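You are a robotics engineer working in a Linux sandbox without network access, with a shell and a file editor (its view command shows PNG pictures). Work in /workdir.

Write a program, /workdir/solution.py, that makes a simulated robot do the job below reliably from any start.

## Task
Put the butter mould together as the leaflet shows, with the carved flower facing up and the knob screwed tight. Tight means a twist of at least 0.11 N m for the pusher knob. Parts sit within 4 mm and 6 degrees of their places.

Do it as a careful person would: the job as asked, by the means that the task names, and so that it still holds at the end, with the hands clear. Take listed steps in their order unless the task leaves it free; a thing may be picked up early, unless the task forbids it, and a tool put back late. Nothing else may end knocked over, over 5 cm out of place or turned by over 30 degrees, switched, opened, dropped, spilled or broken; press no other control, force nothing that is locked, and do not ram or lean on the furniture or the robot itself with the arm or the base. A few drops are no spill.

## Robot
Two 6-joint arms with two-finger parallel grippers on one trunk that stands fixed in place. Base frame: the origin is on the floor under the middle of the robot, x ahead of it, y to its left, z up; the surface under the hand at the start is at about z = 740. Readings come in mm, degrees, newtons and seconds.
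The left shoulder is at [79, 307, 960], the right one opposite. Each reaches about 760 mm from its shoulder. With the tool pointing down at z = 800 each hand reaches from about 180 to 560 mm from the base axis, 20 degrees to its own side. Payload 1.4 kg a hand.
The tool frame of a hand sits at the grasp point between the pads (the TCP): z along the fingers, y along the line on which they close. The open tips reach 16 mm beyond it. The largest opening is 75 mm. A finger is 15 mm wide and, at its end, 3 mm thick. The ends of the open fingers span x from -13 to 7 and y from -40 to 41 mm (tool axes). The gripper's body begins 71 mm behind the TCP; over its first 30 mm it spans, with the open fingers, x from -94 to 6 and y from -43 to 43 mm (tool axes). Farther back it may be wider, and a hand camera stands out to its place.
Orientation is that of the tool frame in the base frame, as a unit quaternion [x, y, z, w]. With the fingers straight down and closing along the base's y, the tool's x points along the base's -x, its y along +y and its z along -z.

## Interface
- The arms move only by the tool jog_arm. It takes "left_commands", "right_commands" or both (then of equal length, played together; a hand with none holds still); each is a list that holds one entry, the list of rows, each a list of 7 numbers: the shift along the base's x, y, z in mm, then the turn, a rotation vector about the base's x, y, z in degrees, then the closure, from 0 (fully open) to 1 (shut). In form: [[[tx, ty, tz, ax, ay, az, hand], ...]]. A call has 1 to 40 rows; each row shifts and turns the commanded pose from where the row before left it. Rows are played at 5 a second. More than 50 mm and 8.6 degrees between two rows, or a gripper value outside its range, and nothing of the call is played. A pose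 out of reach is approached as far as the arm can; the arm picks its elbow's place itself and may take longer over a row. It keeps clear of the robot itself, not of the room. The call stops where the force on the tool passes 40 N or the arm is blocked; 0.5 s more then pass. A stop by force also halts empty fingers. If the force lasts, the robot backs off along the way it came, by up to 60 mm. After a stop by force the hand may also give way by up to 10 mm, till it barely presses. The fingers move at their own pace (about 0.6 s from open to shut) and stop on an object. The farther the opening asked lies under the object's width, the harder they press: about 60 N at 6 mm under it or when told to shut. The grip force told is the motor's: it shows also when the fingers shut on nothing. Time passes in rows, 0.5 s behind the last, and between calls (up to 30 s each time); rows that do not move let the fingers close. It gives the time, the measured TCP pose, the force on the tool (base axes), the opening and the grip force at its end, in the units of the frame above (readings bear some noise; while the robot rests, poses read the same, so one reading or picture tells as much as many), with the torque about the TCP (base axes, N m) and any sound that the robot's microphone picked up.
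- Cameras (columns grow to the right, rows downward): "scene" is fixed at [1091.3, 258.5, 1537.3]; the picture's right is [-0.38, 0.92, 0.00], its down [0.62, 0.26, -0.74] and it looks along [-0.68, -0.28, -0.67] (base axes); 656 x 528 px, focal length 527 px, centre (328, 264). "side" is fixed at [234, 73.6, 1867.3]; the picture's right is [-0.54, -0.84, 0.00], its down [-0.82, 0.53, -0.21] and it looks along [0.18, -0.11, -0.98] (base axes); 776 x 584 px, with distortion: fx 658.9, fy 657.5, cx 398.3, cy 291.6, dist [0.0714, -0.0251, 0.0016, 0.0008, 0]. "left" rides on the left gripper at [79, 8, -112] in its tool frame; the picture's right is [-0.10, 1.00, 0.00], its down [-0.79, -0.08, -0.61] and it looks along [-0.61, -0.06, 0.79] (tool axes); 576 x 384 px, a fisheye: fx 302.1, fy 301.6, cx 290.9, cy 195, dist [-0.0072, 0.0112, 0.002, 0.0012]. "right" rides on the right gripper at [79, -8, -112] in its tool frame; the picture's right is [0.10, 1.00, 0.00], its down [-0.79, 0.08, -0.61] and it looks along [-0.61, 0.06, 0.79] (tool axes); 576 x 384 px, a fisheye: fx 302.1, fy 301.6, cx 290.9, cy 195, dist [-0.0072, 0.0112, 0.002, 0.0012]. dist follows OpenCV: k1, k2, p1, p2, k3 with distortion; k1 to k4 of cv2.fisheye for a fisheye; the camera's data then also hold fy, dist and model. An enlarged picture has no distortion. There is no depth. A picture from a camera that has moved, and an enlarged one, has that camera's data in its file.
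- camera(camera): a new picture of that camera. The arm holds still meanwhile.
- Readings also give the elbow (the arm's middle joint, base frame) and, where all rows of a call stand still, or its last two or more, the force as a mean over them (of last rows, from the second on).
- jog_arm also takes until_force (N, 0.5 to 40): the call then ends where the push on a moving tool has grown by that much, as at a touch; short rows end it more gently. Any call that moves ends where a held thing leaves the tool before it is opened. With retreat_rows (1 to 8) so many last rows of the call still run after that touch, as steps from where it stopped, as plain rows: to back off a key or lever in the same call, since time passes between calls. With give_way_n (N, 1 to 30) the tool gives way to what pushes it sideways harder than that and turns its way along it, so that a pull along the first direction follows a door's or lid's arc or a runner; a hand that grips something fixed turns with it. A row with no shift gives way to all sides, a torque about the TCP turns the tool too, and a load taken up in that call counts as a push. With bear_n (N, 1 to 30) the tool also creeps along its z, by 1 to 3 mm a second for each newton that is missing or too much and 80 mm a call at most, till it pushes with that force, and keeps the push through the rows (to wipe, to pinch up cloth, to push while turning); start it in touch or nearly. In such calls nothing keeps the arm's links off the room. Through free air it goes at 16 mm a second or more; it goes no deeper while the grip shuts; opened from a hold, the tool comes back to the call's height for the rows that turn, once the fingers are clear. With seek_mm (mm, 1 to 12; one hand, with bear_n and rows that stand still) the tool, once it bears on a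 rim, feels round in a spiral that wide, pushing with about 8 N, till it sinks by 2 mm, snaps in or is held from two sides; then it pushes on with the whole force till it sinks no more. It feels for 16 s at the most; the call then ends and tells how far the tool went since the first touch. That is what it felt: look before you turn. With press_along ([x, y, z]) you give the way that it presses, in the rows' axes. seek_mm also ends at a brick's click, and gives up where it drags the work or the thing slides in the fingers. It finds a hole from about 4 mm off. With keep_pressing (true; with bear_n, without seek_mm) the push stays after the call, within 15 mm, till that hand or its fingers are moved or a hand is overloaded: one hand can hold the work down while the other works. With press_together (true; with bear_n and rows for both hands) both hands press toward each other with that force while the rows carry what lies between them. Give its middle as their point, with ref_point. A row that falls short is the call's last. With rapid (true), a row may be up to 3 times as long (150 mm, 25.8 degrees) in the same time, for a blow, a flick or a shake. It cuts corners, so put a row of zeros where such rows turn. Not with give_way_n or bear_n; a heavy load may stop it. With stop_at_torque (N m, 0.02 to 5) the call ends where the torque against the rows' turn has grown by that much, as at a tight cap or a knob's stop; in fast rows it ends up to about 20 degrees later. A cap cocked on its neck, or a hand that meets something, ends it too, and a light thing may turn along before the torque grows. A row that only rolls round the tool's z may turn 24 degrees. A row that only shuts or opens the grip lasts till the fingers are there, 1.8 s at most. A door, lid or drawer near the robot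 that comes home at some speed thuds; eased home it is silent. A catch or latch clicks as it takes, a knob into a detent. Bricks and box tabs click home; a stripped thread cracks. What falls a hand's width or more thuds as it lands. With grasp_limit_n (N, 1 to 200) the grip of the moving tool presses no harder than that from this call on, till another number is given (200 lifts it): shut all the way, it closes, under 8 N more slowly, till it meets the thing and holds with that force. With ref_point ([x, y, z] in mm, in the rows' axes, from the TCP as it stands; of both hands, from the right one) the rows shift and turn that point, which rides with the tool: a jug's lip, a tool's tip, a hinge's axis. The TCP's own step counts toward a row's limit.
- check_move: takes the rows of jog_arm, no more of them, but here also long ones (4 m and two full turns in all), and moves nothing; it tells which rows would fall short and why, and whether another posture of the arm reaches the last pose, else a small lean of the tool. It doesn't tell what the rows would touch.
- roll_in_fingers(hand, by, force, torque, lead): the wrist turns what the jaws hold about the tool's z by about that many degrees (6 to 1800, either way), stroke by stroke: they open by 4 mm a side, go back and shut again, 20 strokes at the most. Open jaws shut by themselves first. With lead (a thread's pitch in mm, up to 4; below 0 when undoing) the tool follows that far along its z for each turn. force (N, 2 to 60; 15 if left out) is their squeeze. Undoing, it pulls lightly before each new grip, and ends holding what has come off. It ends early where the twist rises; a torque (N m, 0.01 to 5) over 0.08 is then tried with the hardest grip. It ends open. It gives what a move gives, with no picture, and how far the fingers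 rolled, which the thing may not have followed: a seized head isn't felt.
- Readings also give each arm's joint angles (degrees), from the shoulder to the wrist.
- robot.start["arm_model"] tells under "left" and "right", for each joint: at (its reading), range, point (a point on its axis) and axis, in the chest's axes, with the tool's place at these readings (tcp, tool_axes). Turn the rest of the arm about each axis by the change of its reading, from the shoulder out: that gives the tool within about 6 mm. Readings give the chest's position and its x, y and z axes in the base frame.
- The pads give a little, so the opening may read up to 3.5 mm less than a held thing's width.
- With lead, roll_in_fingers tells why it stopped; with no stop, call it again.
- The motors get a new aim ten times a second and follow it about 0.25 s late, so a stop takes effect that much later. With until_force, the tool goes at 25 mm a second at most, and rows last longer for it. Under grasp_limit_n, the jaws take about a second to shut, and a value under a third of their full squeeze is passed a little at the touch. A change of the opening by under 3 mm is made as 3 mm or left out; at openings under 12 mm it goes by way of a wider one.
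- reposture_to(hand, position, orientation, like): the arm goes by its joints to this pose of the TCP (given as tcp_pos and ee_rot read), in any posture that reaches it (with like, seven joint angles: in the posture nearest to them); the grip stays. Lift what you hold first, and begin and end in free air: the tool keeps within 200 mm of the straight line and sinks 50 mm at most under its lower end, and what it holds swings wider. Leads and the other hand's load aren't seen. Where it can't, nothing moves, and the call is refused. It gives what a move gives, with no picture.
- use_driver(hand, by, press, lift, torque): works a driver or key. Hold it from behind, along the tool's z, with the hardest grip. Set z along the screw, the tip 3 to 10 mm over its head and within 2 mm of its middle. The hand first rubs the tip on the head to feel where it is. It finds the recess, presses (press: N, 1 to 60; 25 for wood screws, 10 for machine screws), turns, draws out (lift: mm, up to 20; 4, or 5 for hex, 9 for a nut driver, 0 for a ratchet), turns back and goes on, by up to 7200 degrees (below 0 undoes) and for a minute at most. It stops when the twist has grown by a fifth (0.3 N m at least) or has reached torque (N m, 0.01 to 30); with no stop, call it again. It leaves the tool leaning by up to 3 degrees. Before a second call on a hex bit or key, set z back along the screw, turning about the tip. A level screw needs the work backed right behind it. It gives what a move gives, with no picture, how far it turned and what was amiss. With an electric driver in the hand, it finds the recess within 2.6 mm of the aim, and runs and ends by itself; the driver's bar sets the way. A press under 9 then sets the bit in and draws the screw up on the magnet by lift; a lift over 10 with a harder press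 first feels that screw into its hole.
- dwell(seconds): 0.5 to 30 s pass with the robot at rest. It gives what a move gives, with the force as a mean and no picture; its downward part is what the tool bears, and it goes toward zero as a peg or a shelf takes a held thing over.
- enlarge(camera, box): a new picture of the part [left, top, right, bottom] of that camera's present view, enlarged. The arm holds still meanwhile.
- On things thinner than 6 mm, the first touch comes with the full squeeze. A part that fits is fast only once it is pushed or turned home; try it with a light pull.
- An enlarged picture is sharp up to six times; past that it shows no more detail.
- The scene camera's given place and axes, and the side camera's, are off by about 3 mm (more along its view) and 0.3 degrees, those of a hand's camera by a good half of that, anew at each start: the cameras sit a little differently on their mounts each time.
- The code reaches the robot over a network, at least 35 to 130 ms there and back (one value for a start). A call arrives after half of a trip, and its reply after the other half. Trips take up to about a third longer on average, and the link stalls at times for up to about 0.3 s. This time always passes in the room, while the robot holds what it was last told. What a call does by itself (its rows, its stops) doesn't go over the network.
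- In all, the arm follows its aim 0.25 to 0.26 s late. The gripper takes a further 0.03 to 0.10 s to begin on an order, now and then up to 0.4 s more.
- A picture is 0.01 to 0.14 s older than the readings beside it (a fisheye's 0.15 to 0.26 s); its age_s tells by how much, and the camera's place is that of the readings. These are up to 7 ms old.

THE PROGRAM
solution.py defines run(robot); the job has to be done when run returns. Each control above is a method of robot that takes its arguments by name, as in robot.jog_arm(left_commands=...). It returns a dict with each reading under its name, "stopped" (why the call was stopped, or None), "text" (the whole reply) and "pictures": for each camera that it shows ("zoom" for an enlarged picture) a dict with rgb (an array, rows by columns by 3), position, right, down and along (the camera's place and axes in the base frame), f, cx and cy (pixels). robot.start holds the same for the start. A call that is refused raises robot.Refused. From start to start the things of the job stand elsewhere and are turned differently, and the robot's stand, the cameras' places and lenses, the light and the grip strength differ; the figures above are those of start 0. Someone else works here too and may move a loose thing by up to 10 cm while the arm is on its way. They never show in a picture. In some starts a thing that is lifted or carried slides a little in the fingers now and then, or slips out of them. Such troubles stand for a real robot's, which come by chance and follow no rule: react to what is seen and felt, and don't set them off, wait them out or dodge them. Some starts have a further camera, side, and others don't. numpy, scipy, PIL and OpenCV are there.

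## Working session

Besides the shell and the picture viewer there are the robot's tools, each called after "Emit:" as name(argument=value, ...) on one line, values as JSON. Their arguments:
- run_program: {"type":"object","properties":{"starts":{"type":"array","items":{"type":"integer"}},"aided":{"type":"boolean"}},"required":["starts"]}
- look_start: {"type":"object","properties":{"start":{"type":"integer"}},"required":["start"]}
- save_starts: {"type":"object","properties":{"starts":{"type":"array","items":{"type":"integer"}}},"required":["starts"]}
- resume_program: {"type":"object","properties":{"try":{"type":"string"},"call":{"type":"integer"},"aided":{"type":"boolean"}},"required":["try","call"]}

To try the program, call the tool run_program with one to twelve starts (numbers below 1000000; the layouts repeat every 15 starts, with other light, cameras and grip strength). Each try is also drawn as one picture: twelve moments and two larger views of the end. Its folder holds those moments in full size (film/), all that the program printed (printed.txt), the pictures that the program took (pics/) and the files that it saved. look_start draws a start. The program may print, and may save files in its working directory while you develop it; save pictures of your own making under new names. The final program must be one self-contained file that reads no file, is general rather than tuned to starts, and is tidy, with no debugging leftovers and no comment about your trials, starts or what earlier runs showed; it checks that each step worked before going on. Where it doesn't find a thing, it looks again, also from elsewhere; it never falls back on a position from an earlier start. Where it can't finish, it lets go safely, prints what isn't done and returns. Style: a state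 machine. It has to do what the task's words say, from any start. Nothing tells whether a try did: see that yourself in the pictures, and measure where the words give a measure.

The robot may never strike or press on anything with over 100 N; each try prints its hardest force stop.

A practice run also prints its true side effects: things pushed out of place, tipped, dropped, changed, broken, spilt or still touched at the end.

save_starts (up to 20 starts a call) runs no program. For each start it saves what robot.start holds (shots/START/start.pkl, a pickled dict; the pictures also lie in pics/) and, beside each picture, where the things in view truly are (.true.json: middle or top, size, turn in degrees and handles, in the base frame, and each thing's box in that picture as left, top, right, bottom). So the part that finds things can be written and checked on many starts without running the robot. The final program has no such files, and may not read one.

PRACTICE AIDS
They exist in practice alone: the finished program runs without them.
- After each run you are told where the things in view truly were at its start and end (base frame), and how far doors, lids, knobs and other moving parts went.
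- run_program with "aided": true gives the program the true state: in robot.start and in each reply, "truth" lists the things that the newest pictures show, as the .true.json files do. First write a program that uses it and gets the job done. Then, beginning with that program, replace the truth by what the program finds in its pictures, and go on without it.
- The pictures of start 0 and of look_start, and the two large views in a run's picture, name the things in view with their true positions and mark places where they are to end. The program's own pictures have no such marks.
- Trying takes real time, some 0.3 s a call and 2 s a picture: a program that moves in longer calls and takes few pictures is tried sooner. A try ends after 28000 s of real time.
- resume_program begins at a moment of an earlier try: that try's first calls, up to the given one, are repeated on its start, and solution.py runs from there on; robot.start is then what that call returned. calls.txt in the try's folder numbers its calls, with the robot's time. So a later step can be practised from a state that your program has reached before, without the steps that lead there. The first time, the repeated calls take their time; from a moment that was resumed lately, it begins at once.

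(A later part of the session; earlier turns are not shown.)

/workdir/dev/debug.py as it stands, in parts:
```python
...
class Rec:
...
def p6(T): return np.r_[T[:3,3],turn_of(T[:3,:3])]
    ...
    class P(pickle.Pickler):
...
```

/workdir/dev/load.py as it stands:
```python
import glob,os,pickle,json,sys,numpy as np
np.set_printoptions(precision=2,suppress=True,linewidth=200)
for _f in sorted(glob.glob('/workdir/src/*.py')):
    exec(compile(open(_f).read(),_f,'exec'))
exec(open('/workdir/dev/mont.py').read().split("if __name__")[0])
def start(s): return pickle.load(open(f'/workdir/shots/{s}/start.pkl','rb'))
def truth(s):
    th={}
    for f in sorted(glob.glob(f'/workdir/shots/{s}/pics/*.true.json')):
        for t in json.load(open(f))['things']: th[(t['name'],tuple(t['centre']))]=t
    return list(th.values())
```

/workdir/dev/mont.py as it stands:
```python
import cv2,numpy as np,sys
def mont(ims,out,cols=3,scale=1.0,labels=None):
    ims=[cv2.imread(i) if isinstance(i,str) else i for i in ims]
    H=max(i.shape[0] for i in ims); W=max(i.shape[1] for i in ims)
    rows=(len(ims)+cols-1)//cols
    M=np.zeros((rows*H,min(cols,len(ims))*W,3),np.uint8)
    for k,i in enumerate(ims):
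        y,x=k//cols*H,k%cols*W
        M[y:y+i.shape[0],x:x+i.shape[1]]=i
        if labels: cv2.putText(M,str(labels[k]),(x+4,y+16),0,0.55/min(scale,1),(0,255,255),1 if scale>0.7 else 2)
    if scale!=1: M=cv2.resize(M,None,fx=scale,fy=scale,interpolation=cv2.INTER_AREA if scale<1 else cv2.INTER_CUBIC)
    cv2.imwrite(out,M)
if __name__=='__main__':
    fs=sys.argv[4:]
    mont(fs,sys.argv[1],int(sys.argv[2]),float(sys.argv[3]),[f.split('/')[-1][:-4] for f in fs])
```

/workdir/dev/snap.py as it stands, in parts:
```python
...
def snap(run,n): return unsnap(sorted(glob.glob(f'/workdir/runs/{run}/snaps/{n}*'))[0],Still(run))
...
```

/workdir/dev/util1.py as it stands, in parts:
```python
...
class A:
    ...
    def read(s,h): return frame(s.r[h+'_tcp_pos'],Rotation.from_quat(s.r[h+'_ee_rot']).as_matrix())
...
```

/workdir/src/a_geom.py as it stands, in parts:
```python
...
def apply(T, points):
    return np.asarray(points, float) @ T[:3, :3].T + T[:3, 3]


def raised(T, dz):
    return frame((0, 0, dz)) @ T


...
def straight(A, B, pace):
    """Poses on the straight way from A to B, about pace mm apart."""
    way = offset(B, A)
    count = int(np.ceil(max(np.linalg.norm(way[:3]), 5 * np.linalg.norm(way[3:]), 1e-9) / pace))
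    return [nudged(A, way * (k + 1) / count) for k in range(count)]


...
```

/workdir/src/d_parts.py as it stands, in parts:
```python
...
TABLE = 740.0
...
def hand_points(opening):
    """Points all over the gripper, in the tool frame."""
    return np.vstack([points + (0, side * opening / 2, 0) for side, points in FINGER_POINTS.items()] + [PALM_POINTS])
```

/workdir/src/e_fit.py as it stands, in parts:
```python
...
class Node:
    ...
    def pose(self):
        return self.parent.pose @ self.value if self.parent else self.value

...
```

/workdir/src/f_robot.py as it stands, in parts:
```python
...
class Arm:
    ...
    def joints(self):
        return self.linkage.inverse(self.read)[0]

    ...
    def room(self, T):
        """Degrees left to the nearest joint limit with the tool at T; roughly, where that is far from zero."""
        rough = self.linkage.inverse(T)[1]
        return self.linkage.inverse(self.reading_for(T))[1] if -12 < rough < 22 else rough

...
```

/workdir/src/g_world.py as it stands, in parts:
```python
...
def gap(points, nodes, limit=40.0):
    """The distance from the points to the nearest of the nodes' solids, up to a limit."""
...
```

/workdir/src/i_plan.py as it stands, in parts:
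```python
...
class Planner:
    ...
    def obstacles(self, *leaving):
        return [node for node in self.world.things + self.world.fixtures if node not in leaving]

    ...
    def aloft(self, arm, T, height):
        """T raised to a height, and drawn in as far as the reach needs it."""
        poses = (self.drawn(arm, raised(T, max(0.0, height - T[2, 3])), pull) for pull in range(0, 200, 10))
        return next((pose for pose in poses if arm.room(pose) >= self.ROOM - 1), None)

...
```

Emit:
run_program(starts=[32,35,39,42], aided=true)

```text
start 32: the program ran to its end; ended at 808 s after 346 calls; force stops 0; side effects: none; picture: runs/019_start32/film.png
truly, at the start (base frame, mm): butter mould base middle [395.0, -126.0, 790.0], turned 13.0 degrees; carved flower plate middle [488.0, 44.0, 758.0], turned -116.0 degrees; grooved side board middle [535.0, 250.0, 779.0], turned 177.0 degrees; end board middle [458.0, -340.0, 779.0], turned -84.0 degrees; tie bar middle [605.0, -128.0, 747.0], turned 64.0 degrees; grooved side board middle [636.0, 193.0, 779.0], turned -7.0 degrees; end board middle [465.0, -410.0, 779.0], turned -84.0 degrees; tie bar middle [655.0, -365.0, 756.0], turned 92.0 degrees; butter pusher middle [401.0, -523.0, 782.0], turned 127.0 degrees; pusher knob middle [565.0, -575.0, 767.0], turned -67.0 degrees; mould fittings board middle [558.0, -430.0, 750.0], turned -84.0 degrees; yellow t-shirt middle [621.0, 468.0, 772.0], its own corners (two of the hem, then the upper outer ends) [[625.0, 389.0, 741.0], [617.0, 461.0, 741.0], [719.0, 517.0, 741.0], [544.0, 413.0, 741.0]], the middle of its top edge [643.0, 552.0, 745.0], 21% lying open; mould parts board middle [570.0, 165.0, 744.0], turned -90.0 degrees
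truly, at the end (base frame, mm): butter mould base middle [396.0, -125.0, 790.0], turned 13.0 degrees; carved flower plate middle [396.0, -125.0, 769.0], turned -168.0 degrees; grooved side board middle [387.0, -90.0, 790.0], turned -167.0 degrees; end board middle [456.0, -112.0, 790.0], turned 13.0 degrees; tie bar middle [317.0, -143.0, 827.0], turned -167.0 degrees; grooved side board middle [404.0, -161.0, 790.0], turned 13.0 degrees; end board middle [336.0, -139.0, 790.0], turned 13.0 degrees; tie bar middle [474.0, -107.0, 827.0], turned -167.0 degrees; butter pusher middle [395.0, -126.0, 814.0], turned 11.0 degrees; pusher knob middle [395.0, -126.0, 858.0], turned 88.0 degrees
truly, parts that move: citrus press lever turns from 80 (shut) to 0 (open) degrees: 80 at the start, 80 to 80 on the way, 80 at the end
Done.

start 35: the program ran to its end; ended at 843 s after 347 calls; force stops 0; side effects: none; picture: runs/019_start35/film.png
truly, at the start (base frame, mm): butter mould base middle [393.0, -108.0, 790.0], turned -154.0 degrees; carved flower plate middle [409.0, 89.0, 758.0], turned 89.0 degrees; grooved side board middle [566.0, 268.0, 779.0], turned -2.0 degrees; end board middle [432.0, -281.0, 779.0], turned -89.0 degrees; tie bar middle [612.0, -259.0, 756.0], turned 32.0 degrees; grooved side board middle [478.0, 206.0, 779.0], turned -8.0 degrees; end board middle [434.0, -351.0, 779.0], turned -89.0 degrees; tie bar middle [586.0, -518.0, 756.0], turned -173.0 degrees; butter pusher middle [424.0, -419.0, 785.0], turned 1.0 degrees; pusher knob middle [526.0, -488.0, 767.0], turned -137.0 degrees; mould fittings board middle [524.0, -379.0, 750.0], turned -89.0 degrees; yellow t-shirt middle [571.0, 518.0, 772.0],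 its own corners (two of the hem, then the upper outer ends) [[575.0, 439.0, 741.0], [567.0, 511.0, 741.0], [669.0, 567.0, 741.0], [494.0, 463.0, 741.0]], the middle of its top edge [593.0, 602.0, 745.0], 21% lying open; mould parts board middle [512.0, 193.0, 744.0], turned -96.0 degrees
truly, at the end (base frame, mm): butter mould base middle [393.0, -108.0, 790.0], turned -154.0 degrees; carved flower plate middle [393.0, -108.0, 769.0], turned 25.0 degrees; grooved side board middle [409.0, -141.0, 790.0], turned 26.0 degrees; end board middle [448.0, -81.0, 790.0], turned 26.0 degrees; tie bar middle [321.0, -143.0, 827.0], turned 25.0 degrees; grooved side board middle [378.0, -75.0, 790.0], turned -154.0 degrees; end board middle [338.0, -136.0, 790.0], turned -155.0 degrees; tie bar middle [465.0, -73.0, 827.0], turned 25.0 degrees; butter pusher middle [391.0, -109.0, 814.0], turned 24.0 degrees; pusher knob middle [391.0, -109.0, 858.0], turned 127.0 degrees
truly, parts that move: citrus press lever turns from 80 (shut) to 0 (open) degrees: 80 at the start, 80 to 80 on the way, 80 at the end; nut mill crank turns from 0 (shut) to 360 (open) degrees: -72000 at the start, -72000 to -72000 on the way, -72000 at the end
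Done.

start 39: the program ran to its end; ended at 751 s after 322 calls; force stops 0; side effects: none; picture: runs/019_start39/film.png
truly, at the start (base frame, mm): butter mould base middle [366.0, -194.0, 790.0], turned 144.0 degrees; carved flower plate middle [442.0, -10.0, 758.0], turned 142.0 degrees; grooved side board middle [480.0, 198.0, 779.0], turned 175.0 degrees; end board middle [429.0, -382.0, 779.0], turned -90.0 degrees; tie bar middle [613.0, -169.0, 747.0], turned 47.0 degrees; grooved side board middle [563.0, 46.0, 779.0], turned -91.0 degrees; end board middle [429.0, -452.0, 779.0], turned -90.0 degrees; tie bar middle [511.0, -411.0, 756.0], turned 24.0 degrees; butter pusher middle [340.0, -546.0, 781.0], turned 55.0 degrees; pusher knob middle [530.0, -598.0, 767.0], turned -123.0 degrees; mould fittings board middle [519.0, -481.0, 750.0], turned -90.0 degrees; yellow t-shirt middle [571.0, 418.0, 772.0], its own corners (two of the hem, then the upper outer ends) [[575.0, 339.0, 741.0], [567.0, 411.0, 741.0], [669.0, 467.0, 741.0], [494.0, 363.0, 741.0]], the middle of its top edge [593.0, 502.0, 745.0], 21% lying open; mould parts board middle [512.0, 112.0, 744.0], turned -92.0 degrees
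truly, at the end (base frame, mm): butter mould base middle [367.0, -192.0, 790.0], turned 143.0 degrees; carved flower plate middle [367.0, -192.0, 769.0], turned 143.0 degrees; grooved side board middle [388.0, -162.0, 790.0], turned 143.0 degrees; end board middle [317.0, -153.0, 790.0], turned -37.0 degrees; tie bar middle [303.0, -143.0, 827.0], turned 143.0 degrees; grooved side board middle [344.0, -220.0, 790.0], turned -37.0 degrees; end board middle [416.0, -228.0, 790.0], turned -37.0 degrees; tie bar middle [430.0, -240.0, 827.0], turned 143.0 degrees; butter pusher middle [365.0, -191.0, 814.0], turned 141.0 degrees; pusher knob middle [365.0, -191.0, 858.0], turned 138.0 degrees
truly, parts that move: citrus press lever turns from 80 (shut) to 0 (open) degrees: 80 at the start, 80 to 80 on the way, 80 at the end
Done.

start 42: the program ran to its end; ended at 169 s after 84 calls; force stops 0; side effects: none; picture: runs/019_start42/film.png
truly, at the start (base frame, mm): butter mould base middle [334.0, -175.0, 790.0], turned -29.0 degrees; carved flower plate middle [470.0, 35.0, 758.0], turned -12.0 degrees; grooved side board middle [485.0, 200.0, 779.0], turned 177.0 degrees; end board middle [403.0, -368.0, 779.0], turned -86.0 degrees; tie bar middle [593.0, -335.0, 756.0], turned -56.0 degrees; grooved side board middle [580.0, 113.0, 779.0], turned -174.0 degrees; end board middle [408.0, -438.0, 779.0], turned -86.0 degrees; tie bar middle [597.0, -563.0, 756.0], turned 166.0 degrees; butter pusher middle [395.0, -511.0, 785.0], turned 161.0 degrees; pusher knob middle [610.0, -429.0, 767.0], turned -35.0 degrees; yellow t-shirt middle [571.0, 418.0, 772.0], its own corners (two of the hem, then the upper outer ends) [[575.0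, 339.0, 741.0], [567.0, 411.0, 741.0], [669.0, 467.0, 741.0], [494.0, 363.0, 741.0]], the middle of its top edge [593.0, 502.0, 745.0], 21% lying open; mould parts board middle [520.0, 115.0, 744.0], turned -90.0 degrees; mould fittings board middle [500.0, -462.0, 750.0], turned -86.0 degrees
truly, at the end (base frame, mm): butter mould base middle [334.0, -175.0, 790.0], turned -29.0 degrees; carved flower plate middle [334.0, -175.0, 769.0], turned -29.0 degrees; grooved side board middle [351.0, -143.0, 790.0], turned 151.0 degrees; end board middle [403.0, -368.0, 779.0], turned -86.0 degrees; tie bar middle [593.0, -335.0, 756.0], turned -56.0 degrees; grooved side board middle [268.0, 43.0, 770.0], turned 60.0 degrees; end board middle [408.0, -438.0, 779.0], turned -86.0 degrees; tie bar middle [597.0, -563.0, 756.0], turned 166.0 degrees; butter pusher middle [395.0, -511.0, 785.0], turned 161.0 degrees; pusher knob middle [610.0, -429.0, 767.0], turned -35.0 degrees; mould fittings board middle [500.0, -462.0, 750.0], turned -86.0 degrees
Not done: fit the side board, fit the end board, fit the end board, fit the tie bar, fit the tie bar, fit the pusher, fit the knob, screw the knob tight
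```

```bash
cd /workdir; python3 dev/brief.py 019; tail -60 runs/019_start42/log.txt | cut -c1-260
```

```text
## 019_start32 survey@0 found(many)miss[] 
  [8] flowe r yaw180 tilt-20 sh-26 z21 seat: carry@17 align@20 insert@27 
  [34] side  l yaw-0 tilt-35 z47 seat: carry@44 align@47 insert@54 
  [63] side  l yaw180 tilt-42 sh12 z47 spot: carry@72 put_down@74 
  [80] side  r yaw180 tilt-0 z46 seat: carry@90 align@93 insert@96 
  [108] end b r yaw180 tilt-20 z53 seat: carry@117 align@120 insert@123 
  [136] end b r yaw180 tilt-20 z53 seat: carry@145 align@148 insert@163 
  [175] tie b r yaw180 tilt-35 z20 seat: carry@184 align@187 insert@190 
  [197] tie b r yaw-0 tilt-42 z20 skew-15 seat: MISHAP:descend recover@199 
  [200] tie b r yaw180 tilt20 z21 skew-15 seat: carry@209 align@212 insert@217 
  [224] pushe r yaw90 tilt-0 z48 seat: carry@233 align@236 insert@241 
  [248] knob r yaw135 tilt-28 z28 seat: carry@257 align@260 thread@267 reach_knob@274 screw*9 tighten@337 finish@344
## 019_start35 survey@0 found(many)miss[] 
  [8] flowe r yaw180 tilt-20 z21 seat: carry@17 align@20 insert@28 
  [35] side  l yaw180 tilt-0 z46 seat: carry@45 align@48 insert@55 
  [64] side  l yaw180 tilt-20 z47 spot: carry@73 put_down@75 
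  [81] side  r yaw180 tilt-0 z46 seat: carry@91 align@94 insert@106 
  [115] end b r yaw180 tilt-20 z53 seat: carry@124 align@127 insert@135 
  [147] end b r yaw180 tilt-20 z53 seat: carry@156 align@159 insert@165 
  [177] tie b r yaw180 tilt20 z21 seat: carry@186 align@189 insert@192 
  [200] tie b r yaw-0 tilt-42 sh-16 z20 seat: carry@209 align@212 insert@219 
  [226] pushe r yaw90 tilt-0 z48 seat: carry@235 align@238 insert@241 
  [248] knob r yaw60 tilt-0 z27 seat: carry@257 align@262 thread@270 reach_knob@277 screw*9 tighten@338 finish@345
## 019_start39 survey@0 found(many)miss[] 
  [8] flowe r yaw-0 tilt-10 z21 seat: carry@17 align@20 insert@23 
  [30] side  l yaw-0 tilt-35 z47 seat: carry@40 align@43 insert@48 
  [57] side  l yaw180 tilt-42 z47 seat: carry@66 align@69 insert@81 
  [90] end b r yaw180 tilt-20 z53 seat: carry@100 align@103 insert@112 
  [128] end b r yaw180 tilt-20 z53 seat: carry@137 align@140 insert@145 
  [154] tie b r yaw-0 tilt-0 z19 seat: carry@163 align@166 insert@171 
  [178] tie b r yaw-0 tilt-42 z20 seat: carry@187 align@190 insert@193 
  [200] pushe r yaw90 tilt-0 z48 seat: carry@209 align@212 insert@217 
  [225] knob r yaw30 tilt10 z28 seat: carry@234 align@238 thread@243 reach_knob@251 screw*9 tighten@313 finish@320
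## 019_start42 survey@0 found(many)miss[] 
  [7] flowe r yaw-0 tilt-28 z21 seat: MISHAP:approach recover@7 
  [7] flowe l yaw-0 tilt-28 z21 seat: carry@16 align@19 insert@22 
  [29] side  l yaw-0 tilt-28 z47 seat: carry@39 align@42 insert@54 
  [63] side  l yaw-0 tilt-35 z47 spot: carry@74 put_down@76 
  [82] side  r yaw180 tilt-0 z46 seat: MISHAP:approach recover@83 
  [83] side  r yaw180 tilt-0 sh12 z46 seat: MISHAP:approach recover@83 
  [83] side  r yaw180 tilt-0 sh-12 z46 seat: MISHAP:approach recover@83 
  [83] side  r yaw180 tilt-10 z47 seat: MISHAP:approach recover@83 
  [83] side  r yaw180 tilt-0 sh-24 z46 seat: MISHAP:approach recover@83 
  [83] side  r yaw180 tilt-10 sh12 z47 seat: MISHAP:approach recover@83 
  [83] side  r yaw180 tilt-10 sh-12 z47 seat: MISHAP:approach recover@83 
  [83] side  r yaw180 tilt-20 z47 seat: MISHAP:approach recover@83 
  [83] side  r yaw180 tilt-0 z46 seat: MISHAP:approach recover@83 
  [83] side  r yaw180 tilt10 z47 seat: MISHAP:approach recover@83 
  [83] side  r yaw180 tilt-0 sh24 z46 seat: MISHAP:approach recover@83 give_up@83 MISHAP:give_up
     @74 le          side b 0.74/1 d [-0.9 -0.  -1.4  0.3 -0.2 -0.3] err[10.5 -3.   2.1] y0 t0/1 0.9s
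== carry fitted=2 n=74 real=353 
   #75 jog_arm l 24 rows [-303.4  -65.6   81.6  -14.    21.7 -124.6]  t 145.3 p [282.3, 54.6, 903.7] F [3.2, -2.0, -1.3] w 15.5 58.8  
     @76 le          base b 0.62/1 d [-0.8  0.1  0.   0.   0.1 -0.1] err[ 4.9 -3.2  0.6] y-0 t0/0 0.6s
     @76 le          side b 0.70/1 d [ 0. -0. -0. -0. -0.  0.] err[ 8.5 -1.9  1.7] y-1 t2/2 0.5s
== put_down fitted=2 n=76 real=369 
   #77 jog_arm l 8 rows [  -7.1   -2.9 -110.5   -1.1    1.1    0.4]  t 148.8 p [275.1, 50.8, 796.5] F [-1.1, 1.4, 1.5] w 15.5 59.0  
     @79 le+sc       side b 0.84/2 d [ 0.   0.  -0.  -0.1  0.   0. ] err[ 8.2 -4.   2.3] y-0 t1/1 1.5s
   #80 jog_arm l 6 rows [  0.    1.4 -19.3  -0.3   0.4  -0.1]  t 152.3 p [272.2, 51.0, 780.5] F [-4.2, 2.8, 15.0] w 15.5 59.0  
== release fitted=2 n=80 real=385 
   #81 jog_arm l 4 rows [0. 0. 0. 0. 0. 0.] {'grasp_limit_n': 200} t 153.8 p [273.2, 50.3, 777.8] F [0.0, 0.6, 3.1] w 23.5 0.1  
   #82 jog_arm l 7 rows [ 1.3 -1.  46.9 -0.1 -0.2  0. ]  t 155.8 p [274.8, 49.3, 822.0] F [0.0, -0.5, -1.7] w 23.5 0.1  
== choose fitted=2 n=82 real=390 
== approach fitted=2 n=82 real=391 ('side board', 'right', 'yaw180 tilt-0 sh0 z46 skew0', 'seat', array([  0., -36.,   0.]))
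   #83 jog_arm l 31 rows [-140.4  476.8  174.7   26.2   38.8  185.1]  t 163.0 p [135.5, 526.6, 996.2] F [0.8, -0.2, -1.6] w 23.5 0.0  
MISHAP [('approach', 1901), ('travel', 1749), ('glide', 1746)]
== recover fitted=2 n=83 real=399 
== choose fitted=2 n=83 real=399 
== approach fitted=2 n=83 real=399 ('side board', 'right', 'yaw180 tilt-0 sh12 z46 skew0', 'seat', array([  0., -36.,   0.]))
MISHAP [('approach', 1901), ('travel', 1749), ('glide', 1746)]
== recover fitted=2 n=83 real=399 
== choose fitted=2 n=83 real=399 
== approach fitted=2 n=83 real=400 ('side board', 'right', 'yaw180 tilt-0 sh-12 z46 skew0', 'seat', array([  0., -36.,   0.]))
MISHAP [('approach', 1901), ('travel', 1749), ('glide', 1746)]
== recover fitted=2 n=83 real=400 
== choose fitted=2 n=83 real=400 
== approach fitted=2 n=83 real=400 ('side board', 'right', 'yaw180 tilt-10 sh0 z47 skew0', 'seat', array([  0., -36.,   0.]))
MISHAP [('approach', 1901), ('travel', 1749), ('glide', 1746)]
== recover fitted=2 n=83 real=400 
== choose fitted=2 n=83 real=400 
== approach fitted=2 n=83 real=401 ('side board', 'right', 'yaw180 tilt-0 sh-24 z46 skew0', 'seat', array([  0., -36.,   0.]))
MISHAP [('approach', 1901), ('travel', 1749), ('glide', 1746)]
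== recover fitted=2 n=83 real=401 
== choose fitted=2 n=83 real=401 
== approach fitted=2 n=83 real=401 ('side board', 'right', 'yaw180 tilt-10 sh12 z47 skew0', 'seat', array([  0., -36.,   0.]))
MISHAP [('approach', 1901), ('travel', 1749), ('glide', 1746)]
== recover fitted=2 n=83 real=401 
== choose fitted=2 n=83 real=401 
== approach fitted=2 n=83 real=402 ('side board', 'right', 'yaw180 tilt-10 sh-12 z47 skew0', 'seat', array([  0., -36.,   0.]))
MISHAP [('approach', 1901), ('travel', 1749), ('glide', 1746)]
== recover fitted=2 n=83 real=402 
== choose fitted=2 n=83 real=402 
== approach fitted=2 n=83 real=402 ('side board', 'right', 'yaw180 tilt-20 sh0 z47 skew0', 'seat', array([  0., -36.,   0.]))
MISHAP [('approach', 1901), ('travel', 1749), ('glide', 1746)]
== recover fitted=2 n=83 real=402 
== choose fitted=2 n=83 real=402 
== approach fitted=2 n=83 real=403 ('side board', 'right', 'yaw180 tilt-0 sh0 z46 skew0', 'seat', array([  0., -36.,   0.]))
MISHAP [('approach', 1901), ('travel', 1749), ('glide', 1746)]
== recover fitted=2 n=83 real=403 
== choose fitted=2 n=83 real=403 
== approach fitted=2 n=83 real=403 ('side board', 'right', 'yaw180 tilt10 sh0 z47 skew0', 'seat', array([  0., -36.,   0.]))
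MISHAP [('approach', 1901), ('travel', 1749), ('glide', 1746)]
== recover fitted=2 n=83 real=403 
== choose fitted=2 n=83 real=403 
== approach fitted=2 n=83 real=404 ('side board', 'right', 'yaw180 tilt-0 sh24 z46 skew0', 'seat', array([  0., -36.,   0.]))
MISHAP [('approach', 1901), ('travel', 1749), ('glide', 1746)]
== recover fitted=2 n=83 real=404 
== give_up fitted=2 n=83 real=404 
   #84 jog_arm r 4 rows [0. 0. 0. 0. 0. 0.] {'grasp_limit_n': 200} t 169.2 p [158.3, -538.3, 1032.5] F [0.1, -0.2, 0.2] w 75.0 0.1  
MISHAP [('give_up', 2142), ('slide', 1752), ('glide', 1746)]
```

```bash
cd /workdir; cat dev/snap.py; head -30 runs/019_start42/log.txt | cut -c1-250; grep -n -B3 -A8 "MISHAP" runs/019_start32/log.txt | cut -c1-250
```

```text
# helpers to open a snapshot offline: J=snap('012_start10','314')
exec(open('/workdir/dev/load.py').read())
os.chdir('/tmp'); _d=open('/workdir/dev/debug.py').read()
exec(_d[:_d.index('_lock=World.lock')]); exec(_d[_d.index('def registry'):_d.index('def traced')]); os.chdir('/workdir')
def gdesc(g): return 'yaw%.0f tilt%.0f sh%.0f z%.0f skew%.0f'%(yaw_of(g.pose),np.degrees(np.arcsin(g.pose[2,0])),apply(g.pose,(-1,0,6))[0],g.pose[2,3],offset(g.taking,g.pose)[3:].sum())
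class Still:
    def __init__(s,run): s.start=pickle.load(open(f'/workdir/runs/{run}/calls.pkl','rb'))[2]
def snap(run,n): return unsnap(sorted(glob.glob(f'/workdir/runs/{run}/snaps/{n}*'))[0],Still(run))
def calls(run):
    f=open(f'/workdir/runs/{run}/calls.pkl','rb')
    while True:
        try: yield pickle.load(f)
        except EOFError: return
== survey fitted=0 n=0 real=0 
   #1 jog_arm l 14 rows [-178.4  189.5   37.7   -0.4   -0.4   71.9]  t 3.5 p [137.5, 537.0, 1001.0] F [-1.2, -2.5, -2.3] w 75.0 0.0  
  FOUND [('base ', np.float64(0.74), [332.0, -173.0, 740.0]), ('mat', 0, [516.0, 115.0, 740.0]), ('mat', 0, [499.0, -459.0, 740.0]), ('flowe', np.float64(0.88), [468.0, 36.0, 749.0]), ('side ', np.float64(0.89), [482.0, 201.0, 749.0]), ('side ', np.f
== choose fitted=0 n=7 real=65 
== approach fitted=0 n=7 real=67 ('flower plate', 'right', 'yaw-0 tilt-28 sh0 z21 skew0', 'seat', array([  0.,   0., 180.]))
MISHAP [('approach', 1901), ('travel', 1749), ('glide', 1746)]
== recover fitted=0 n=7 real=67 
== choose fitted=0 n=7 real=67 
== approach fitted=0 n=7 real=69 ('flower plate', 'left', 'yaw-0 tilt-28 sh0 z21 skew0', 'seat', array([  0.,   0., 180.]))
   #8 jog_arm l 22 rows [ 326.7 -499.8 -122.    11.4  -19.7  -85. ]  t 36.7 p [464.2, 38.2, 879.9] F [-0.7, 1.1, 0.5] w 71.0 0.0  
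     @9 le          flower 0.93/1 d [ 4.4 -1.6  0.   0.   0.  -0.2] err[ 1.9 -0.1  0.1] y-0 t0/0 0.3s
== descend fitted=0 n=9 real=92 
   #10 jog_arm l 7 rows [  7.2   5.8 -96.6   3.1   2.7  -0.9]  t 39.1 p [471.6, 43.1, 783.2] F [0.3, -0.5, 1.7] w 71.0 0.1  
     @11 le          flower 0.93/1 d [ 1.  -0.5 -0.  -0.  -0.  -0.1] err[ 3.  -0.7  0.1] y-0 t0/0 0.3s
   #12 jog_arm l 5 rows [  1.1  -2.  -20.   -0.6   0.2  -0.1]  t 41.1 p [472.6, 43.9, 764.3] F [1.0, -0.2, 1.0] w 71.0 0.1  
     @13 le          flower 0.93/1 d [ 0. -0. -0. -0.  0. -0.] err[ 3.  -0.7  0.1] y-0 t0/0 0.2s
== grasp fitted=0 n=13 real=101 
   #14 jog_arm l 4 rows [0. 0. 0. 0. 0. 0.] {'grasp_limit_n': 200} t 43.0 p [472.9, 43.3, 764.0] F [-1.0, 0.5, 1.4] w 52.3 59.0  
== lift fitted=0 n=14 real=104 
   #15 jog_arm l 5 rows [ 0.7 -0.5 27.2 -0.1 -0.1 -0. ]  t 44.5 p [472.6, 42.0, 787.9] F [1.6, -0.3, -3.0] w 52.3 58.9  
     @16 le          flower 0.92/1 d [-0.1 -0.  -0.2 -0.   0.  -0.2] err[ 2.1 -1.6  1.1] y-0 t0/0 1.0s
== carry fitted=0 n=16 real=113 
   #17 jog_arm l 16 rows [-132.5 -207.2   91.4    0.2   -0.1  -16.2]  t 49.4 p [340.7, -165.2, 881.1] F [-4.7, 6.9, -1.5] w 52.3 59.0  
     @19 le+sc       base b 0.74/2 d [ 2.9 -2.1  0.  -0.  -0.  -0.2] err[ 5.3 -1.7  0.3] y0 t0/0 0.6s
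     @19 le+sc       flower 0.83/2 d [-0. -0.  0. -0. -0. -0.] err[ 4.6 -1.2 -0.3] y0 t1/1 0.7s
== align fitted=0 n=19 real=129 
  misfit [102.5   4.2   0.9] [ -0.3   4.1 101.9   0.6  -0.7   0.1] true [ -1.1   4.  102.5]
   #20 jog_arm l 8 rows [  1.7   3.3 -93.    0.3  -0.9  -0.4]  t 53.2 p [341.5, -163.5, 790.4] F [0.2, -0.2, 0.6] w 52.3 59.0  
     @22 le+sc       base b 0.75/2 d [-0.3  0.1  0.   0.  -0.  -0. ] err[ 5.  -1.4  0.3] y0 t0/0 0.7s
     @22 le+sc       flower 0.91/2 d [ 0. -0.  0.  0. -0. -0.] err[ 5.3 -1.2  0.3] y-0 t1/0 1.1s
346-   #198 jog_arm r 26 rows [ 123.9  -13.3   -1.3  -33.   -37.6 -137.4]  t 390.6 p [598.1, -123.8, 885.3] F [-6.6, -3.2, -0.6] w 45.9 0.0  
347-     @199 ri          tie ba 0.76/1 d [ 0.3  0.1 -0.  -0.   0.  -0. ] err[ 3.2 -5.5  0. ] y-1 t0/0 0.3s
348-== descend fitted=6 n=199 real=924 
349:MISHAP [('descend', 1911), ('travel', 1749), ('glide', 1746)]
350-== recover fitted=6 n=199 real=924 
351-   #200 jog_arm r 7 rows [-10.3  -2.8  41.6   0.2  -0.1  -0.2]  t 393.3 p [588.8, -127.7, 925.5] F [1.8, 0.4, 0.4] w 45.9 0.1  
352-== choose fitted=6 n=200 real=927 
353-== approach fitted=6 n=200 real=930 ('tie bar', 'right', 'yaw180 tilt20 sh0 z21 skew-15', 'seat', array([-80.,   0., -90.]))
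354-   #201 jog_arm r 29 rows [  4.6  -1.  -44.5 -55.5  79.7 152.2]  t 402.9 p [593.6, -128.9, 880.9] F [3.5, 1.5, 0.1] w 45.9 0.1  
355-     @202 ri          tie ba 0.81/1 d [ 0.2  0.  -0.   0.   0.   0. ] err[ 3.5 -5.5  0. ] y-0 t0/0 0.2s
356-== descend fitted=6 n=202 real=941 
357-   #203 jog_arm r 7 rows [ 10.9   2.7 -97.7   0.2  -0.2   0.3]  t 405.3 p [602.7, -126.2, 785.8] F [-1.4, -0.3, 1.9] w 45.9 0.1  
```

```bash
cd /workdir; cat > tmp/t1.py <<'E'
exec(open('/workdir/dev/snap.py').read())
J=snap('019_start42','007_approach'); w=J.world; P=J.planner
arm=J.move.arm; print(arm.name, p6(arm.tool.value), arm.joints(), arm.room(arm.tool.value)); print(arm.linkage.range)
print('berth',p6(J.berths[arm]))
move=J.move; arm.opening=move.grip.wide
goal=P.aloft(arm, move.part.pose@move.grip.taking, TABLE+140); print(goal is not None and p6(goal))
for h in np.arange(880,1080,20):
    up=P.aloft(arm,arm.tool.value,h); print(h, up is not None and p6(up))
print(arm.robot.start['right_tcp_pos'],arm.robot.start['right_joint angles'])
E
python3 tmp/t1.py
```

```text
left [ 137.5  537.  1001.  -105.9  145.3    0.4] [-71.9   4.4  95.2  80.1  90.1   0.3] 7.887930758711889
[[-148.  173.]
 [ -88.  118.]
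 [   2.  175.]
 [ -88.   88.]
 [   2.  178.]
 [-118.  118.]]
berth [ 137.4  537.8 1000.  -105.8  145.6    0. ]
[463.9  37.2 880.   15.8 151.2  -3.8]
880 [ 137.5  537.  1001.  -105.9  145.3    0.4]
900 [ 137.5  537.  1001.  -105.9  145.3    0.4]
920 [ 137.5  537.  1001.  -105.9  145.3    0.4]
940 [ 137.5  537.  1001.  -105.9  145.3    0.4]
960 [ 137.5  537.  1001.  -105.9  145.3    0.4]
980 [ 137.5  537.  1001.  -105.9  145.3    0.4]
1000 [ 137.5  537.  1001.  -105.9  145.3    0.4]
1020 [ 137.5  537.  1020.  -105.9  145.3    0.4]
1040 False
1060 False
[158.3, -538.3, 1032.6] [-58.9, 1.9, 0.0, 90.6, 87.1, 90.4, -58.6]
```

```bash
cd /workdir; cat > tmp/t1.py <<'E'
exec(open('/workdir/dev/snap.py').read())
J=snap('019_start32','199_descend'); w=J.world; P=J.planner
move=J.move; arm,part,grip=move.arm,move.part,move.grip
goal=raised(part.pose @ grip.taking, part.kind.size[2] + 26 - grip.pose[2, 3])
print(p6(arm.tool.value),arm.room(arm.tool.value),p6(goal),arm.room(goal),arm.room(part.pose@grip.taking))
for h in np.arange(760,1080,20):
    up=P.aloft(arm,arm.tool.value,h); dn=P.aloft(arm,goal,h); print(h, up is not None and p6(up),dn is not None and p6(dn))
pts=hand_points(arm.opening)
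for T in [arm.tool.value]+straight(arm.tool.value,goal,10):
    placed=apply(T,pts); print(T[:3,3],[(getattr(getattr(n,'kind',None),'name','fx'),round(gap(placed,[n],25),1)) for n in P.obstacles() if gap(placed,[n],25)<25])
import glob
for f in sorted(glob.glob('/workdir/shots/*/start.pkl'),key=lambda s:int(s.split('/')[-2])):
    s=pickle.load(open(f,'rb')); print(f.split('/')[-2],s['left_tcp_pos'],s['left_joint angles'],s['right_tcp_pos'],s['right_joint angles'])
E
python3 tmp/t1.py
```

```text
[ 600.7 -132.   882.3   48.8  130.5  -19.4] 3.861750003865154 [ 604.7 -130.4  780.    49.4  130.5  -19. ] 11.788867375321672 12.538495620450902
760 [ 600.7 -132.   882.3   48.8  130.5  -19.4] [ 604.7 -130.4  780.    49.4  130.5  -19. ]
780 [ 600.7 -132.   882.3   48.8  130.5  -19.4] [ 604.7 -130.4  780.    49.4  130.5  -19. ]
800 [ 600.7 -132.   882.3   48.8  130.5  -19.4] [ 604.7 -130.4  800.    49.4  130.5  -19. ]
820 [ 600.7 -132.   882.3   48.8  130.5  -19.4] [ 604.7 -130.4  820.    49.4  130.5  -19. ]
840 [ 600.7 -132.   882.3   48.8  130.5  -19.4] [ 604.7 -130.4  840.    49.4  130.5  -19. ]
860 [ 600.7 -132.   882.3   48.8  130.5  -19.4] [ 604.7 -130.4  860.    49.4  130.5  -19. ]
880 [ 600.7 -132.   882.3   48.8  130.5  -19.4] [ 604.7 -130.4  880.    49.4  130.5  -19. ]
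900 [ 591.1 -135.   900.    48.8  130.5  -19.4] [ 595.1 -133.3  900.    49.4  130.5  -19. ]
920 [ 591.1 -135.   920.    48.8  130.5  -19.4] [ 585.6 -136.3  920.    49.4  130.5  -19. ]
940 [ 581.6 -137.9  940.    48.8  130.5  -19.4] [ 576.  -139.3  940.    49.4  130.5  -19. ]
960 [ 572.  -140.9  960.    48.8  130.5  -19.4] [ 566.5 -142.2  960.    49.4  130.5  -19. ]
980 [ 562.5 -143.9  980.    48.8  130.5  -19.4] [ 556.9 -145.2  980.    49.4  130.5  -19. ]
1000 [ 552.9 -146.8 1000.    48.8  130.5  -19.4] [ 547.4 -148.2 1000.    49.4  130.5  -19. ]
1020 [ 533.8 -152.8 1020.    48.8  130.5  -19.4] [ 537.8 -151.2 1020.    49.4  130.5  -19. ]
1040 [ 524.3 -155.7 1040.    48.8  130.5  -19.4] [ 518.7 -157.1 1040.    49.4  130.5  -19. ]
1060 [ 495.6 -164.6 1060.    48.8  130.5  -19.4] [ 499.6 -163.1 1060.    49.4  130.5  -19. ]
[ 600.7 -132.   882.3] []
[ 601.  -131.8  873. ] []
[ 601.4 -131.7  863.7] []
[ 601.8 -131.5  854.4] []
[ 602.1 -131.4  845.1] [('base board', np.float64(24.6)), ('tie bar', np.float64(20.1))]
[ 602.5 -131.2  835.8] [('base board', np.float64(20.3)), ('side board', np.float64(24.8)), ('tie bar', np.float64(10.8))]
[ 602.8 -131.1  826.5] [('base board', np.float64(19.7)), ('side board', np.float64(15.6)), ('tie bar', np.float64(5.3))]
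[ 603.2 -130.9  817.2] [('base board', np.float64(18.2)), ('side board', np.float64(13.3)), ('tie bar', np.float64(5.2))]
[ 603.6 -130.8  807.9] [('base board', np.float64(18.5)), ('side board', np.float64(13.1)), ('tie bar', np.float64(5.0))]
[ 603.9 -130.6  798.6] [('base board', np.float64(18.9)), ('side board', np.float64(5.6)), ('tie bar', np.float64(4.6))]
[ 604.3 -130.5  789.3] [('base board', np.float64(19.2)), ('side board', np.float64(6.0)), ('tie bar', np.float64(18.9)), ('tie bar', np.float64(4.7))]
[ 604.7 -130.4  780. ] [('base board', np.float64(19.5)), ('side board', np.float64(6.4)), ('tie bar', np.float64(12.7)), ('tie bar', np.float64(5.1))]
0 [299.6, 399.6, 964.1] [-19.1, 6.1, 0.0, 101.8, 71.9, 90.6, -18.7] [329.0, -298.4, 1000.1] [0.2, 8.9, 0.0, 90.4, 80.5, 89.7, -0.1]
1 [300.1, 393.1, 962.4] [-18.0, 6.3, 0.0, 102.0, 72.0, 90.4, -17.8] [318.7, -281.8, 963.7] [3.3, 6.6, 0.0, 101.2, 71.8, 89.8, 3.1]
2 [306.7, 381.5, 964.0] [-15.5, 6.5, 0.0, 101.4, 72.1, 90.4, -15.1] [306.5, -349.8, 1025.5] [-9.9, 5.6, 0.0, 88.4, 86.0, 89.7, -10.2]
3 [303.5, 383.8, 961.3] [-16.1, 6.3, 0.0, 102.2, 71.7, 90.3, -15.9] [193.1, -523.6, 963.9] [-51.4, 2.8, 0.0, 105.4, 71.5, 90.4, -51.0]
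4 [313.8, 353.7, 985.3] [-10.0, 6.9, 0.0, 96.1, 77.3, 90.4, -9.8] [164.1, -537.0, 1022.5] [-57.8, 2.0, 0.0, 92.9, 84.8, 90.4, -57.6]
5 [301.8, 387.5, 961.2] [-16.8, 6.3, 0.0, 102.4, 71.7, 90.4, -16.6] [297.8, -309.2, 1002.3] [-2.0, 2.1, 0.0, 97.4, 80.4, 89.7, -2.2]
6 [300.6, 393.1, 962.1] [-17.9, 6.3, 0.0, 102.1, 71.8, 90.5, -17.7] [202.2, -517.2, 963.3] [-49.2, 3.0, 0.0, 105.3, 71.5, 90.3, -49.0]
7 [313.5, 351.4, 961.0] [-9.6, 6.8, 0.0, 101.8, 71.6, 90.4, -9.3] [333.7, -362.4, 987.4] [-10.9, 11.3, 0.0, 90.4, 78.2, 90.3, -11.1]
8 [314.7, 347.3, 960.8] [-8.8, 7.1, 0.0, 101.5, 71.8, 90.4, -8.6] [158.7, -539.9, 1018.0] [-59.1, 1.7, 0.0, 94.3, 83.6, 90.3, -58.8]
9 [314.2, 351.9, 962.5] [-9.7, 7.0, 0.0, 101.2, 72.1, 90.4, -9.5] [286.4, -393.8, 963.7] [-18.9, 2.9, 0.0, 105.3, 71.5, 90.3, -19.0]
10 [313.0, 358.2, 961.4] [-10.8, 7.0, 0.0, 101.4, 71.8, 90.5, -10.6] [324.9, -420.8, 964.2] [-21.6, 13.4, 0.0, 93.2, 73.7, 89.7, -21.2]
11 [305.9, 381.1, 961.8] [-15.5, 6.5, 0.0, 101.9, 71.7, 90.4, -15.1] [259.8, -297.7, 1010.6] [0.4, -6.0, 0.0, 103.3, 82.6, 89.7, 0.2]
12 [315.8, 347.5, 963.0] [-8.8, 7.0, 0.0, 101.0, 72.0, 90.4, -8.4] [263.7, -391.3, 963.7] [-20.1, -1.7, 0.0, 110.0, 71.6, 90.3, -19.6]
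13 [314.7, 347.8, 962.5] [-8.9, 7.0, 0.0, 101.2, 72.0, 90.4, -8.6] [187.5, -628.0, 964.9] [-62.3, 21.4, 0.0, 82.4, 75.8, 90.3, -61.9]
14 [300.4, 394.4, 962.2] [-18.2, 6.2, 0.0, 102.1, 71.7, 90.4, -17.8] [203.3, -516.9, 963.7] [-49.0, 3.1, 0.0, 105.1, 71.5, 90.4, -48.8]
15 [299.4, 399.8, 964.1] [-19.1, 6.0, 0.0, 101.8, 71.9, 90.6, -18.7] [307.9, -247.5, 963.8] [10.1, 5.3, 0.0, 102.8, 71.7, 89.7, 9.9]
16 [299.3, 392.1, 962.5] [-17.9, 6.1, 0.0, 102.2, 72.0, 90.3, -17.8] [202.6, -518.1, 1017.1] [-49.3, 3.2, 0.0, 92.7, 83.4, 90.4, -49.0]
17 [305.3, 380.8, 990.0] [-15.5, 6.2, 0.0, 95.8, 78.1, 90.4, -15.1] [190.6, -524.4, 964.2] [-51.9, 2.6, 0.0, 105.6, 71.5, 90.4, -51.7]
18 [303.0, 383.6, 961.2] [-16.1, 6.2, 0.0, 102.4, 71.7, 90.3, -15.9] [193.1, -522.1, 964.0] [-51.2, 2.5, 0.0, 105.7, 71.5, 90.5, -50.8]
19 [313.2, 353.6, 959.7] [-10.0, 7.1, 0.0, 101.8, 71.5, 90.4, -9.8] [303.4, -324.7, 1023.2] [-4.9, 4.1, 0.0, 90.4, 85.3, 89.8, -5.2]
20 [274.4, -7.3, 964.1] [50.0, 29.1, 0.0, 71.5, 79.0, 90.3, 49.9] [196.7, -520.1, 963.4] [-50.3, 2.7, 0.0, 105.7, 71.4, 90.5, -50.0]
21 [299.3, 392.3, 961.9] [-17.9, 6.1, 0.0, 102.4, 71.9, 90.4, -17.7] [202.3, -520.1, 963.6] [-49.6, 3.7, 0.0, 104.5, 71.8, 90.3, -49.4]
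22 [314.0, 351.1, 961.4] [-9.6, 6.9, 0.0, 101.5, 71.8, 90.4, -9.3] [162.6, -537.0, 1014.5] [-58.0, 1.5, 0.0, 95.3, 82.9, 90.4, -57.7]
23 [314.9, 347.8, 961.4] [-8.8, 7.1, 0.0, 101.3, 71.9, 90.5, -8.7] [252.2, -304.8, 989.8] [-1.0, -7.9, 0.0, 109.7, 78.2, 90.1, -1.3]
24 [313.8, 351.5, 962.3] [-9.6, 6.9, 0.0, 101.4, 72.0, 90.4, -9.5] [162.3, -544.3, 963.1] [-58.9, 2.5, 0.0, 105.9, 71.2, 90.4, -58.7]
25 [270.7, -38.4, 964.5] [52.9, 35.1, 0.0, 62.2, 82.4, 89.7, 52.7] [201.9, -622.1, 963.5] [-60.1, 21.8, 0.0, 82.2, 75.5, 90.0, -59.8]
26 [306.1, 381.2, 961.7] [-15.5, 6.6, 0.0, 101.8, 71.6, 90.4, -15.1] [264.9, -293.6, 963.6] [1.4, -5.2, 0.0, 113.2, 71.7, 89.7, 1.1]
27 [315.8, 347.4, 963.1] [-8.8, 7.0, 0.0, 101.0, 72.0, 90.4, -8.5] [158.2, -541.1, 963.3] [-59.2, 1.7, 0.0, 106.7, 71.3, 90.4, -59.0]
28 [314.5, 347.8, 962.6] [-8.9, 7.0, 0.0, 101.2, 72.1, 90.4, -8.6] [187.1, -630.7, 964.5] [-62.5, 21.9, 0.0, 81.9, 75.8, 90.4, -62.2]
29 [301.3, 394.7, 962.4] [-18.1, 6.2, 0.0, 102.1, 71.6, 90.5, -17.8] [203.3, -515.8, 963.7] [-48.9, 2.9, 0.0, 105.4, 71.5, 90.4, -48.7]
100 [272.5, -17.1, 964.3] [50.9, 30.8, 0.0, 68.9, 80.0, 89.7, 50.7] [300.9, -412.1, 964.0] [-21.8, 7.8, 0.0, 100.0, 72.6, 89.6, -21.4]
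777 [315.7, 347.2, 962.8] [-8.8, 7.0, 0.0, 101.1, 72.0, 90.4, -8.4] [305.7, -329.5, 1023.9] [-5.6, 4.7, 0.0, 89.6, 85.5, 90.3, -5.9]
1001 [305.5, 380.8, 962.1] [-15.4, 6.4, 0.0, 101.9, 71.7, 90.4, -15.0] [350.9, -289.4, 963.7] [1.7, 13.5, 0.0, 93.1, 73.1, 89.7, 1.5]
20002 [272.6, -2.0, 964.3] [49.5, 27.9, 0.0, 73.3, 78.6, 89.6, 49.2] [162.6, -540.5, 964.0] [-58.4, 1.8, 0.0, 106.4, 71.3, 90.4, -58.2]
300003 [303.9, 384.6, 961.5] [-16.2, 6.4, 0.0, 102.0, 71.7, 90.4, -15.9] [325.9, -355.1, 964.2] [-9.9, 9.7, 0.0, 97.7, 72.9, 90.2, -10.2]
```

```bash
cd /workdir; cat dev/mock.py dev/load.py dev/sub.py; grep -h "truly, at the start" -r runs/*/*.txt | head -1 | cut -c1-100; ls runs/019_start32; tail -5 runs/019_start32/calls.txt | cut -c1-300
```

```text
# kinematic stand-in for planning checks only
exec(open('/workdir/dev/load.py').read())
import time
NAMES={'butter mould base':BASE,'carved flower plate':PLATE,'grooved side board':SIDE,'end board':END,'tie bar':TIE,'butter pusher':PUSHER,'pusher knob':KNOB,'mould parts board':MATS,'mould fittings board':MATS}
def true_pose(t):
    k=NAMES[t['name']]
    return flat(t['centre'][0],t['centre'][1],t['centre'][2]-t['size'][2]/2,t['yaw']+(90 if k in(END,TIE) else 0))
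class Mock:
    def __init__(s,n): s.start=start(n)
def mock_world(n):
    w=World(Mock(n))
    for t in truth(n):
        if t['name'] in NAMES:
            T=true_pose(t)
            if NAMES[t['name']] is MATS: T[2,3]=740
            if t['tilt']: T[2,3]=749
            w.attach([m for m in w.missing if m.kind is NAMES[t['name']]][0],None,w.RESTING,T)
    row, reach = w.mat_row() if len(w.of_kind(MATS))==2 else (None,0)
    if reach: w.fixtures.append(fixture(row @ frame((MAT[0] / 2 + 10, 0, 0)) @ spin(0, 20, 0), block((0, 200), (-reach, reach), (0, 300))))
    w.fixtures += [fixture(board.pose, *(block((-28, 28), (7 * side, 13 * side), (0, 12)) for side in (-1, 1))) for board in w.of_kind(END)]
    return w
def gdesc(g):
    R=g.pose[:3,:3]; return 'yaw%4.0f tilt%3.0f sh%4.0f z%3.0f'%(yaw_of(g.pose),np.degrees(np.arcsin(R[2,0])),apply(g.pose,(-1,0,6))[0],g.pose[2,3])
import glob,os,pickle,json,sys,numpy as np
np.set_printoptions(precision=2,suppress=True,linewidth=200)
for _f in sorted(glob.glob('/workdir/src/*.py')):
    exec(compile(open(_f).read(),_f,'exec'))
exec(open('/workdir/dev/mont.py').read().split("if __name__")[0])
def start(s): return pickle.load(open(f'/workdir/shots/{s}/start.pkl','rb'))
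def truth(s):
    th={}
    for f in sorted(glob.glob(f'/workdir/shots/{s}/pics/*.true.json')):
        for t in json.load(open(f))['things']: th[(t['name'],tuple(t['centre']))]=t
    return list(th.values())
def sub(path, old, new):
    path='/workdir/src/'+path; s=open(path).read(); assert s.count(old)==1, (path, s.count(old), old); open(path,'w').write(s.replace(old,new))
def between(path, a, b, new):
    path='/workdir/src/'+path; s=open(path).read(); i=s.index(a); j=s.index(b,i) if b else len(s); open(path,'w').write(s[:i]+new+s[j:])
calls.pkl
calls.txt
film
film.png
log.txt
ov
pics
printed.txt
snaps
solution.py
342 800.2 s jog_arm
343 802.2 s jog_arm
344 802.3 s enlarge
345 807.9 s jog_arm
346 808.0 s enlarge
```

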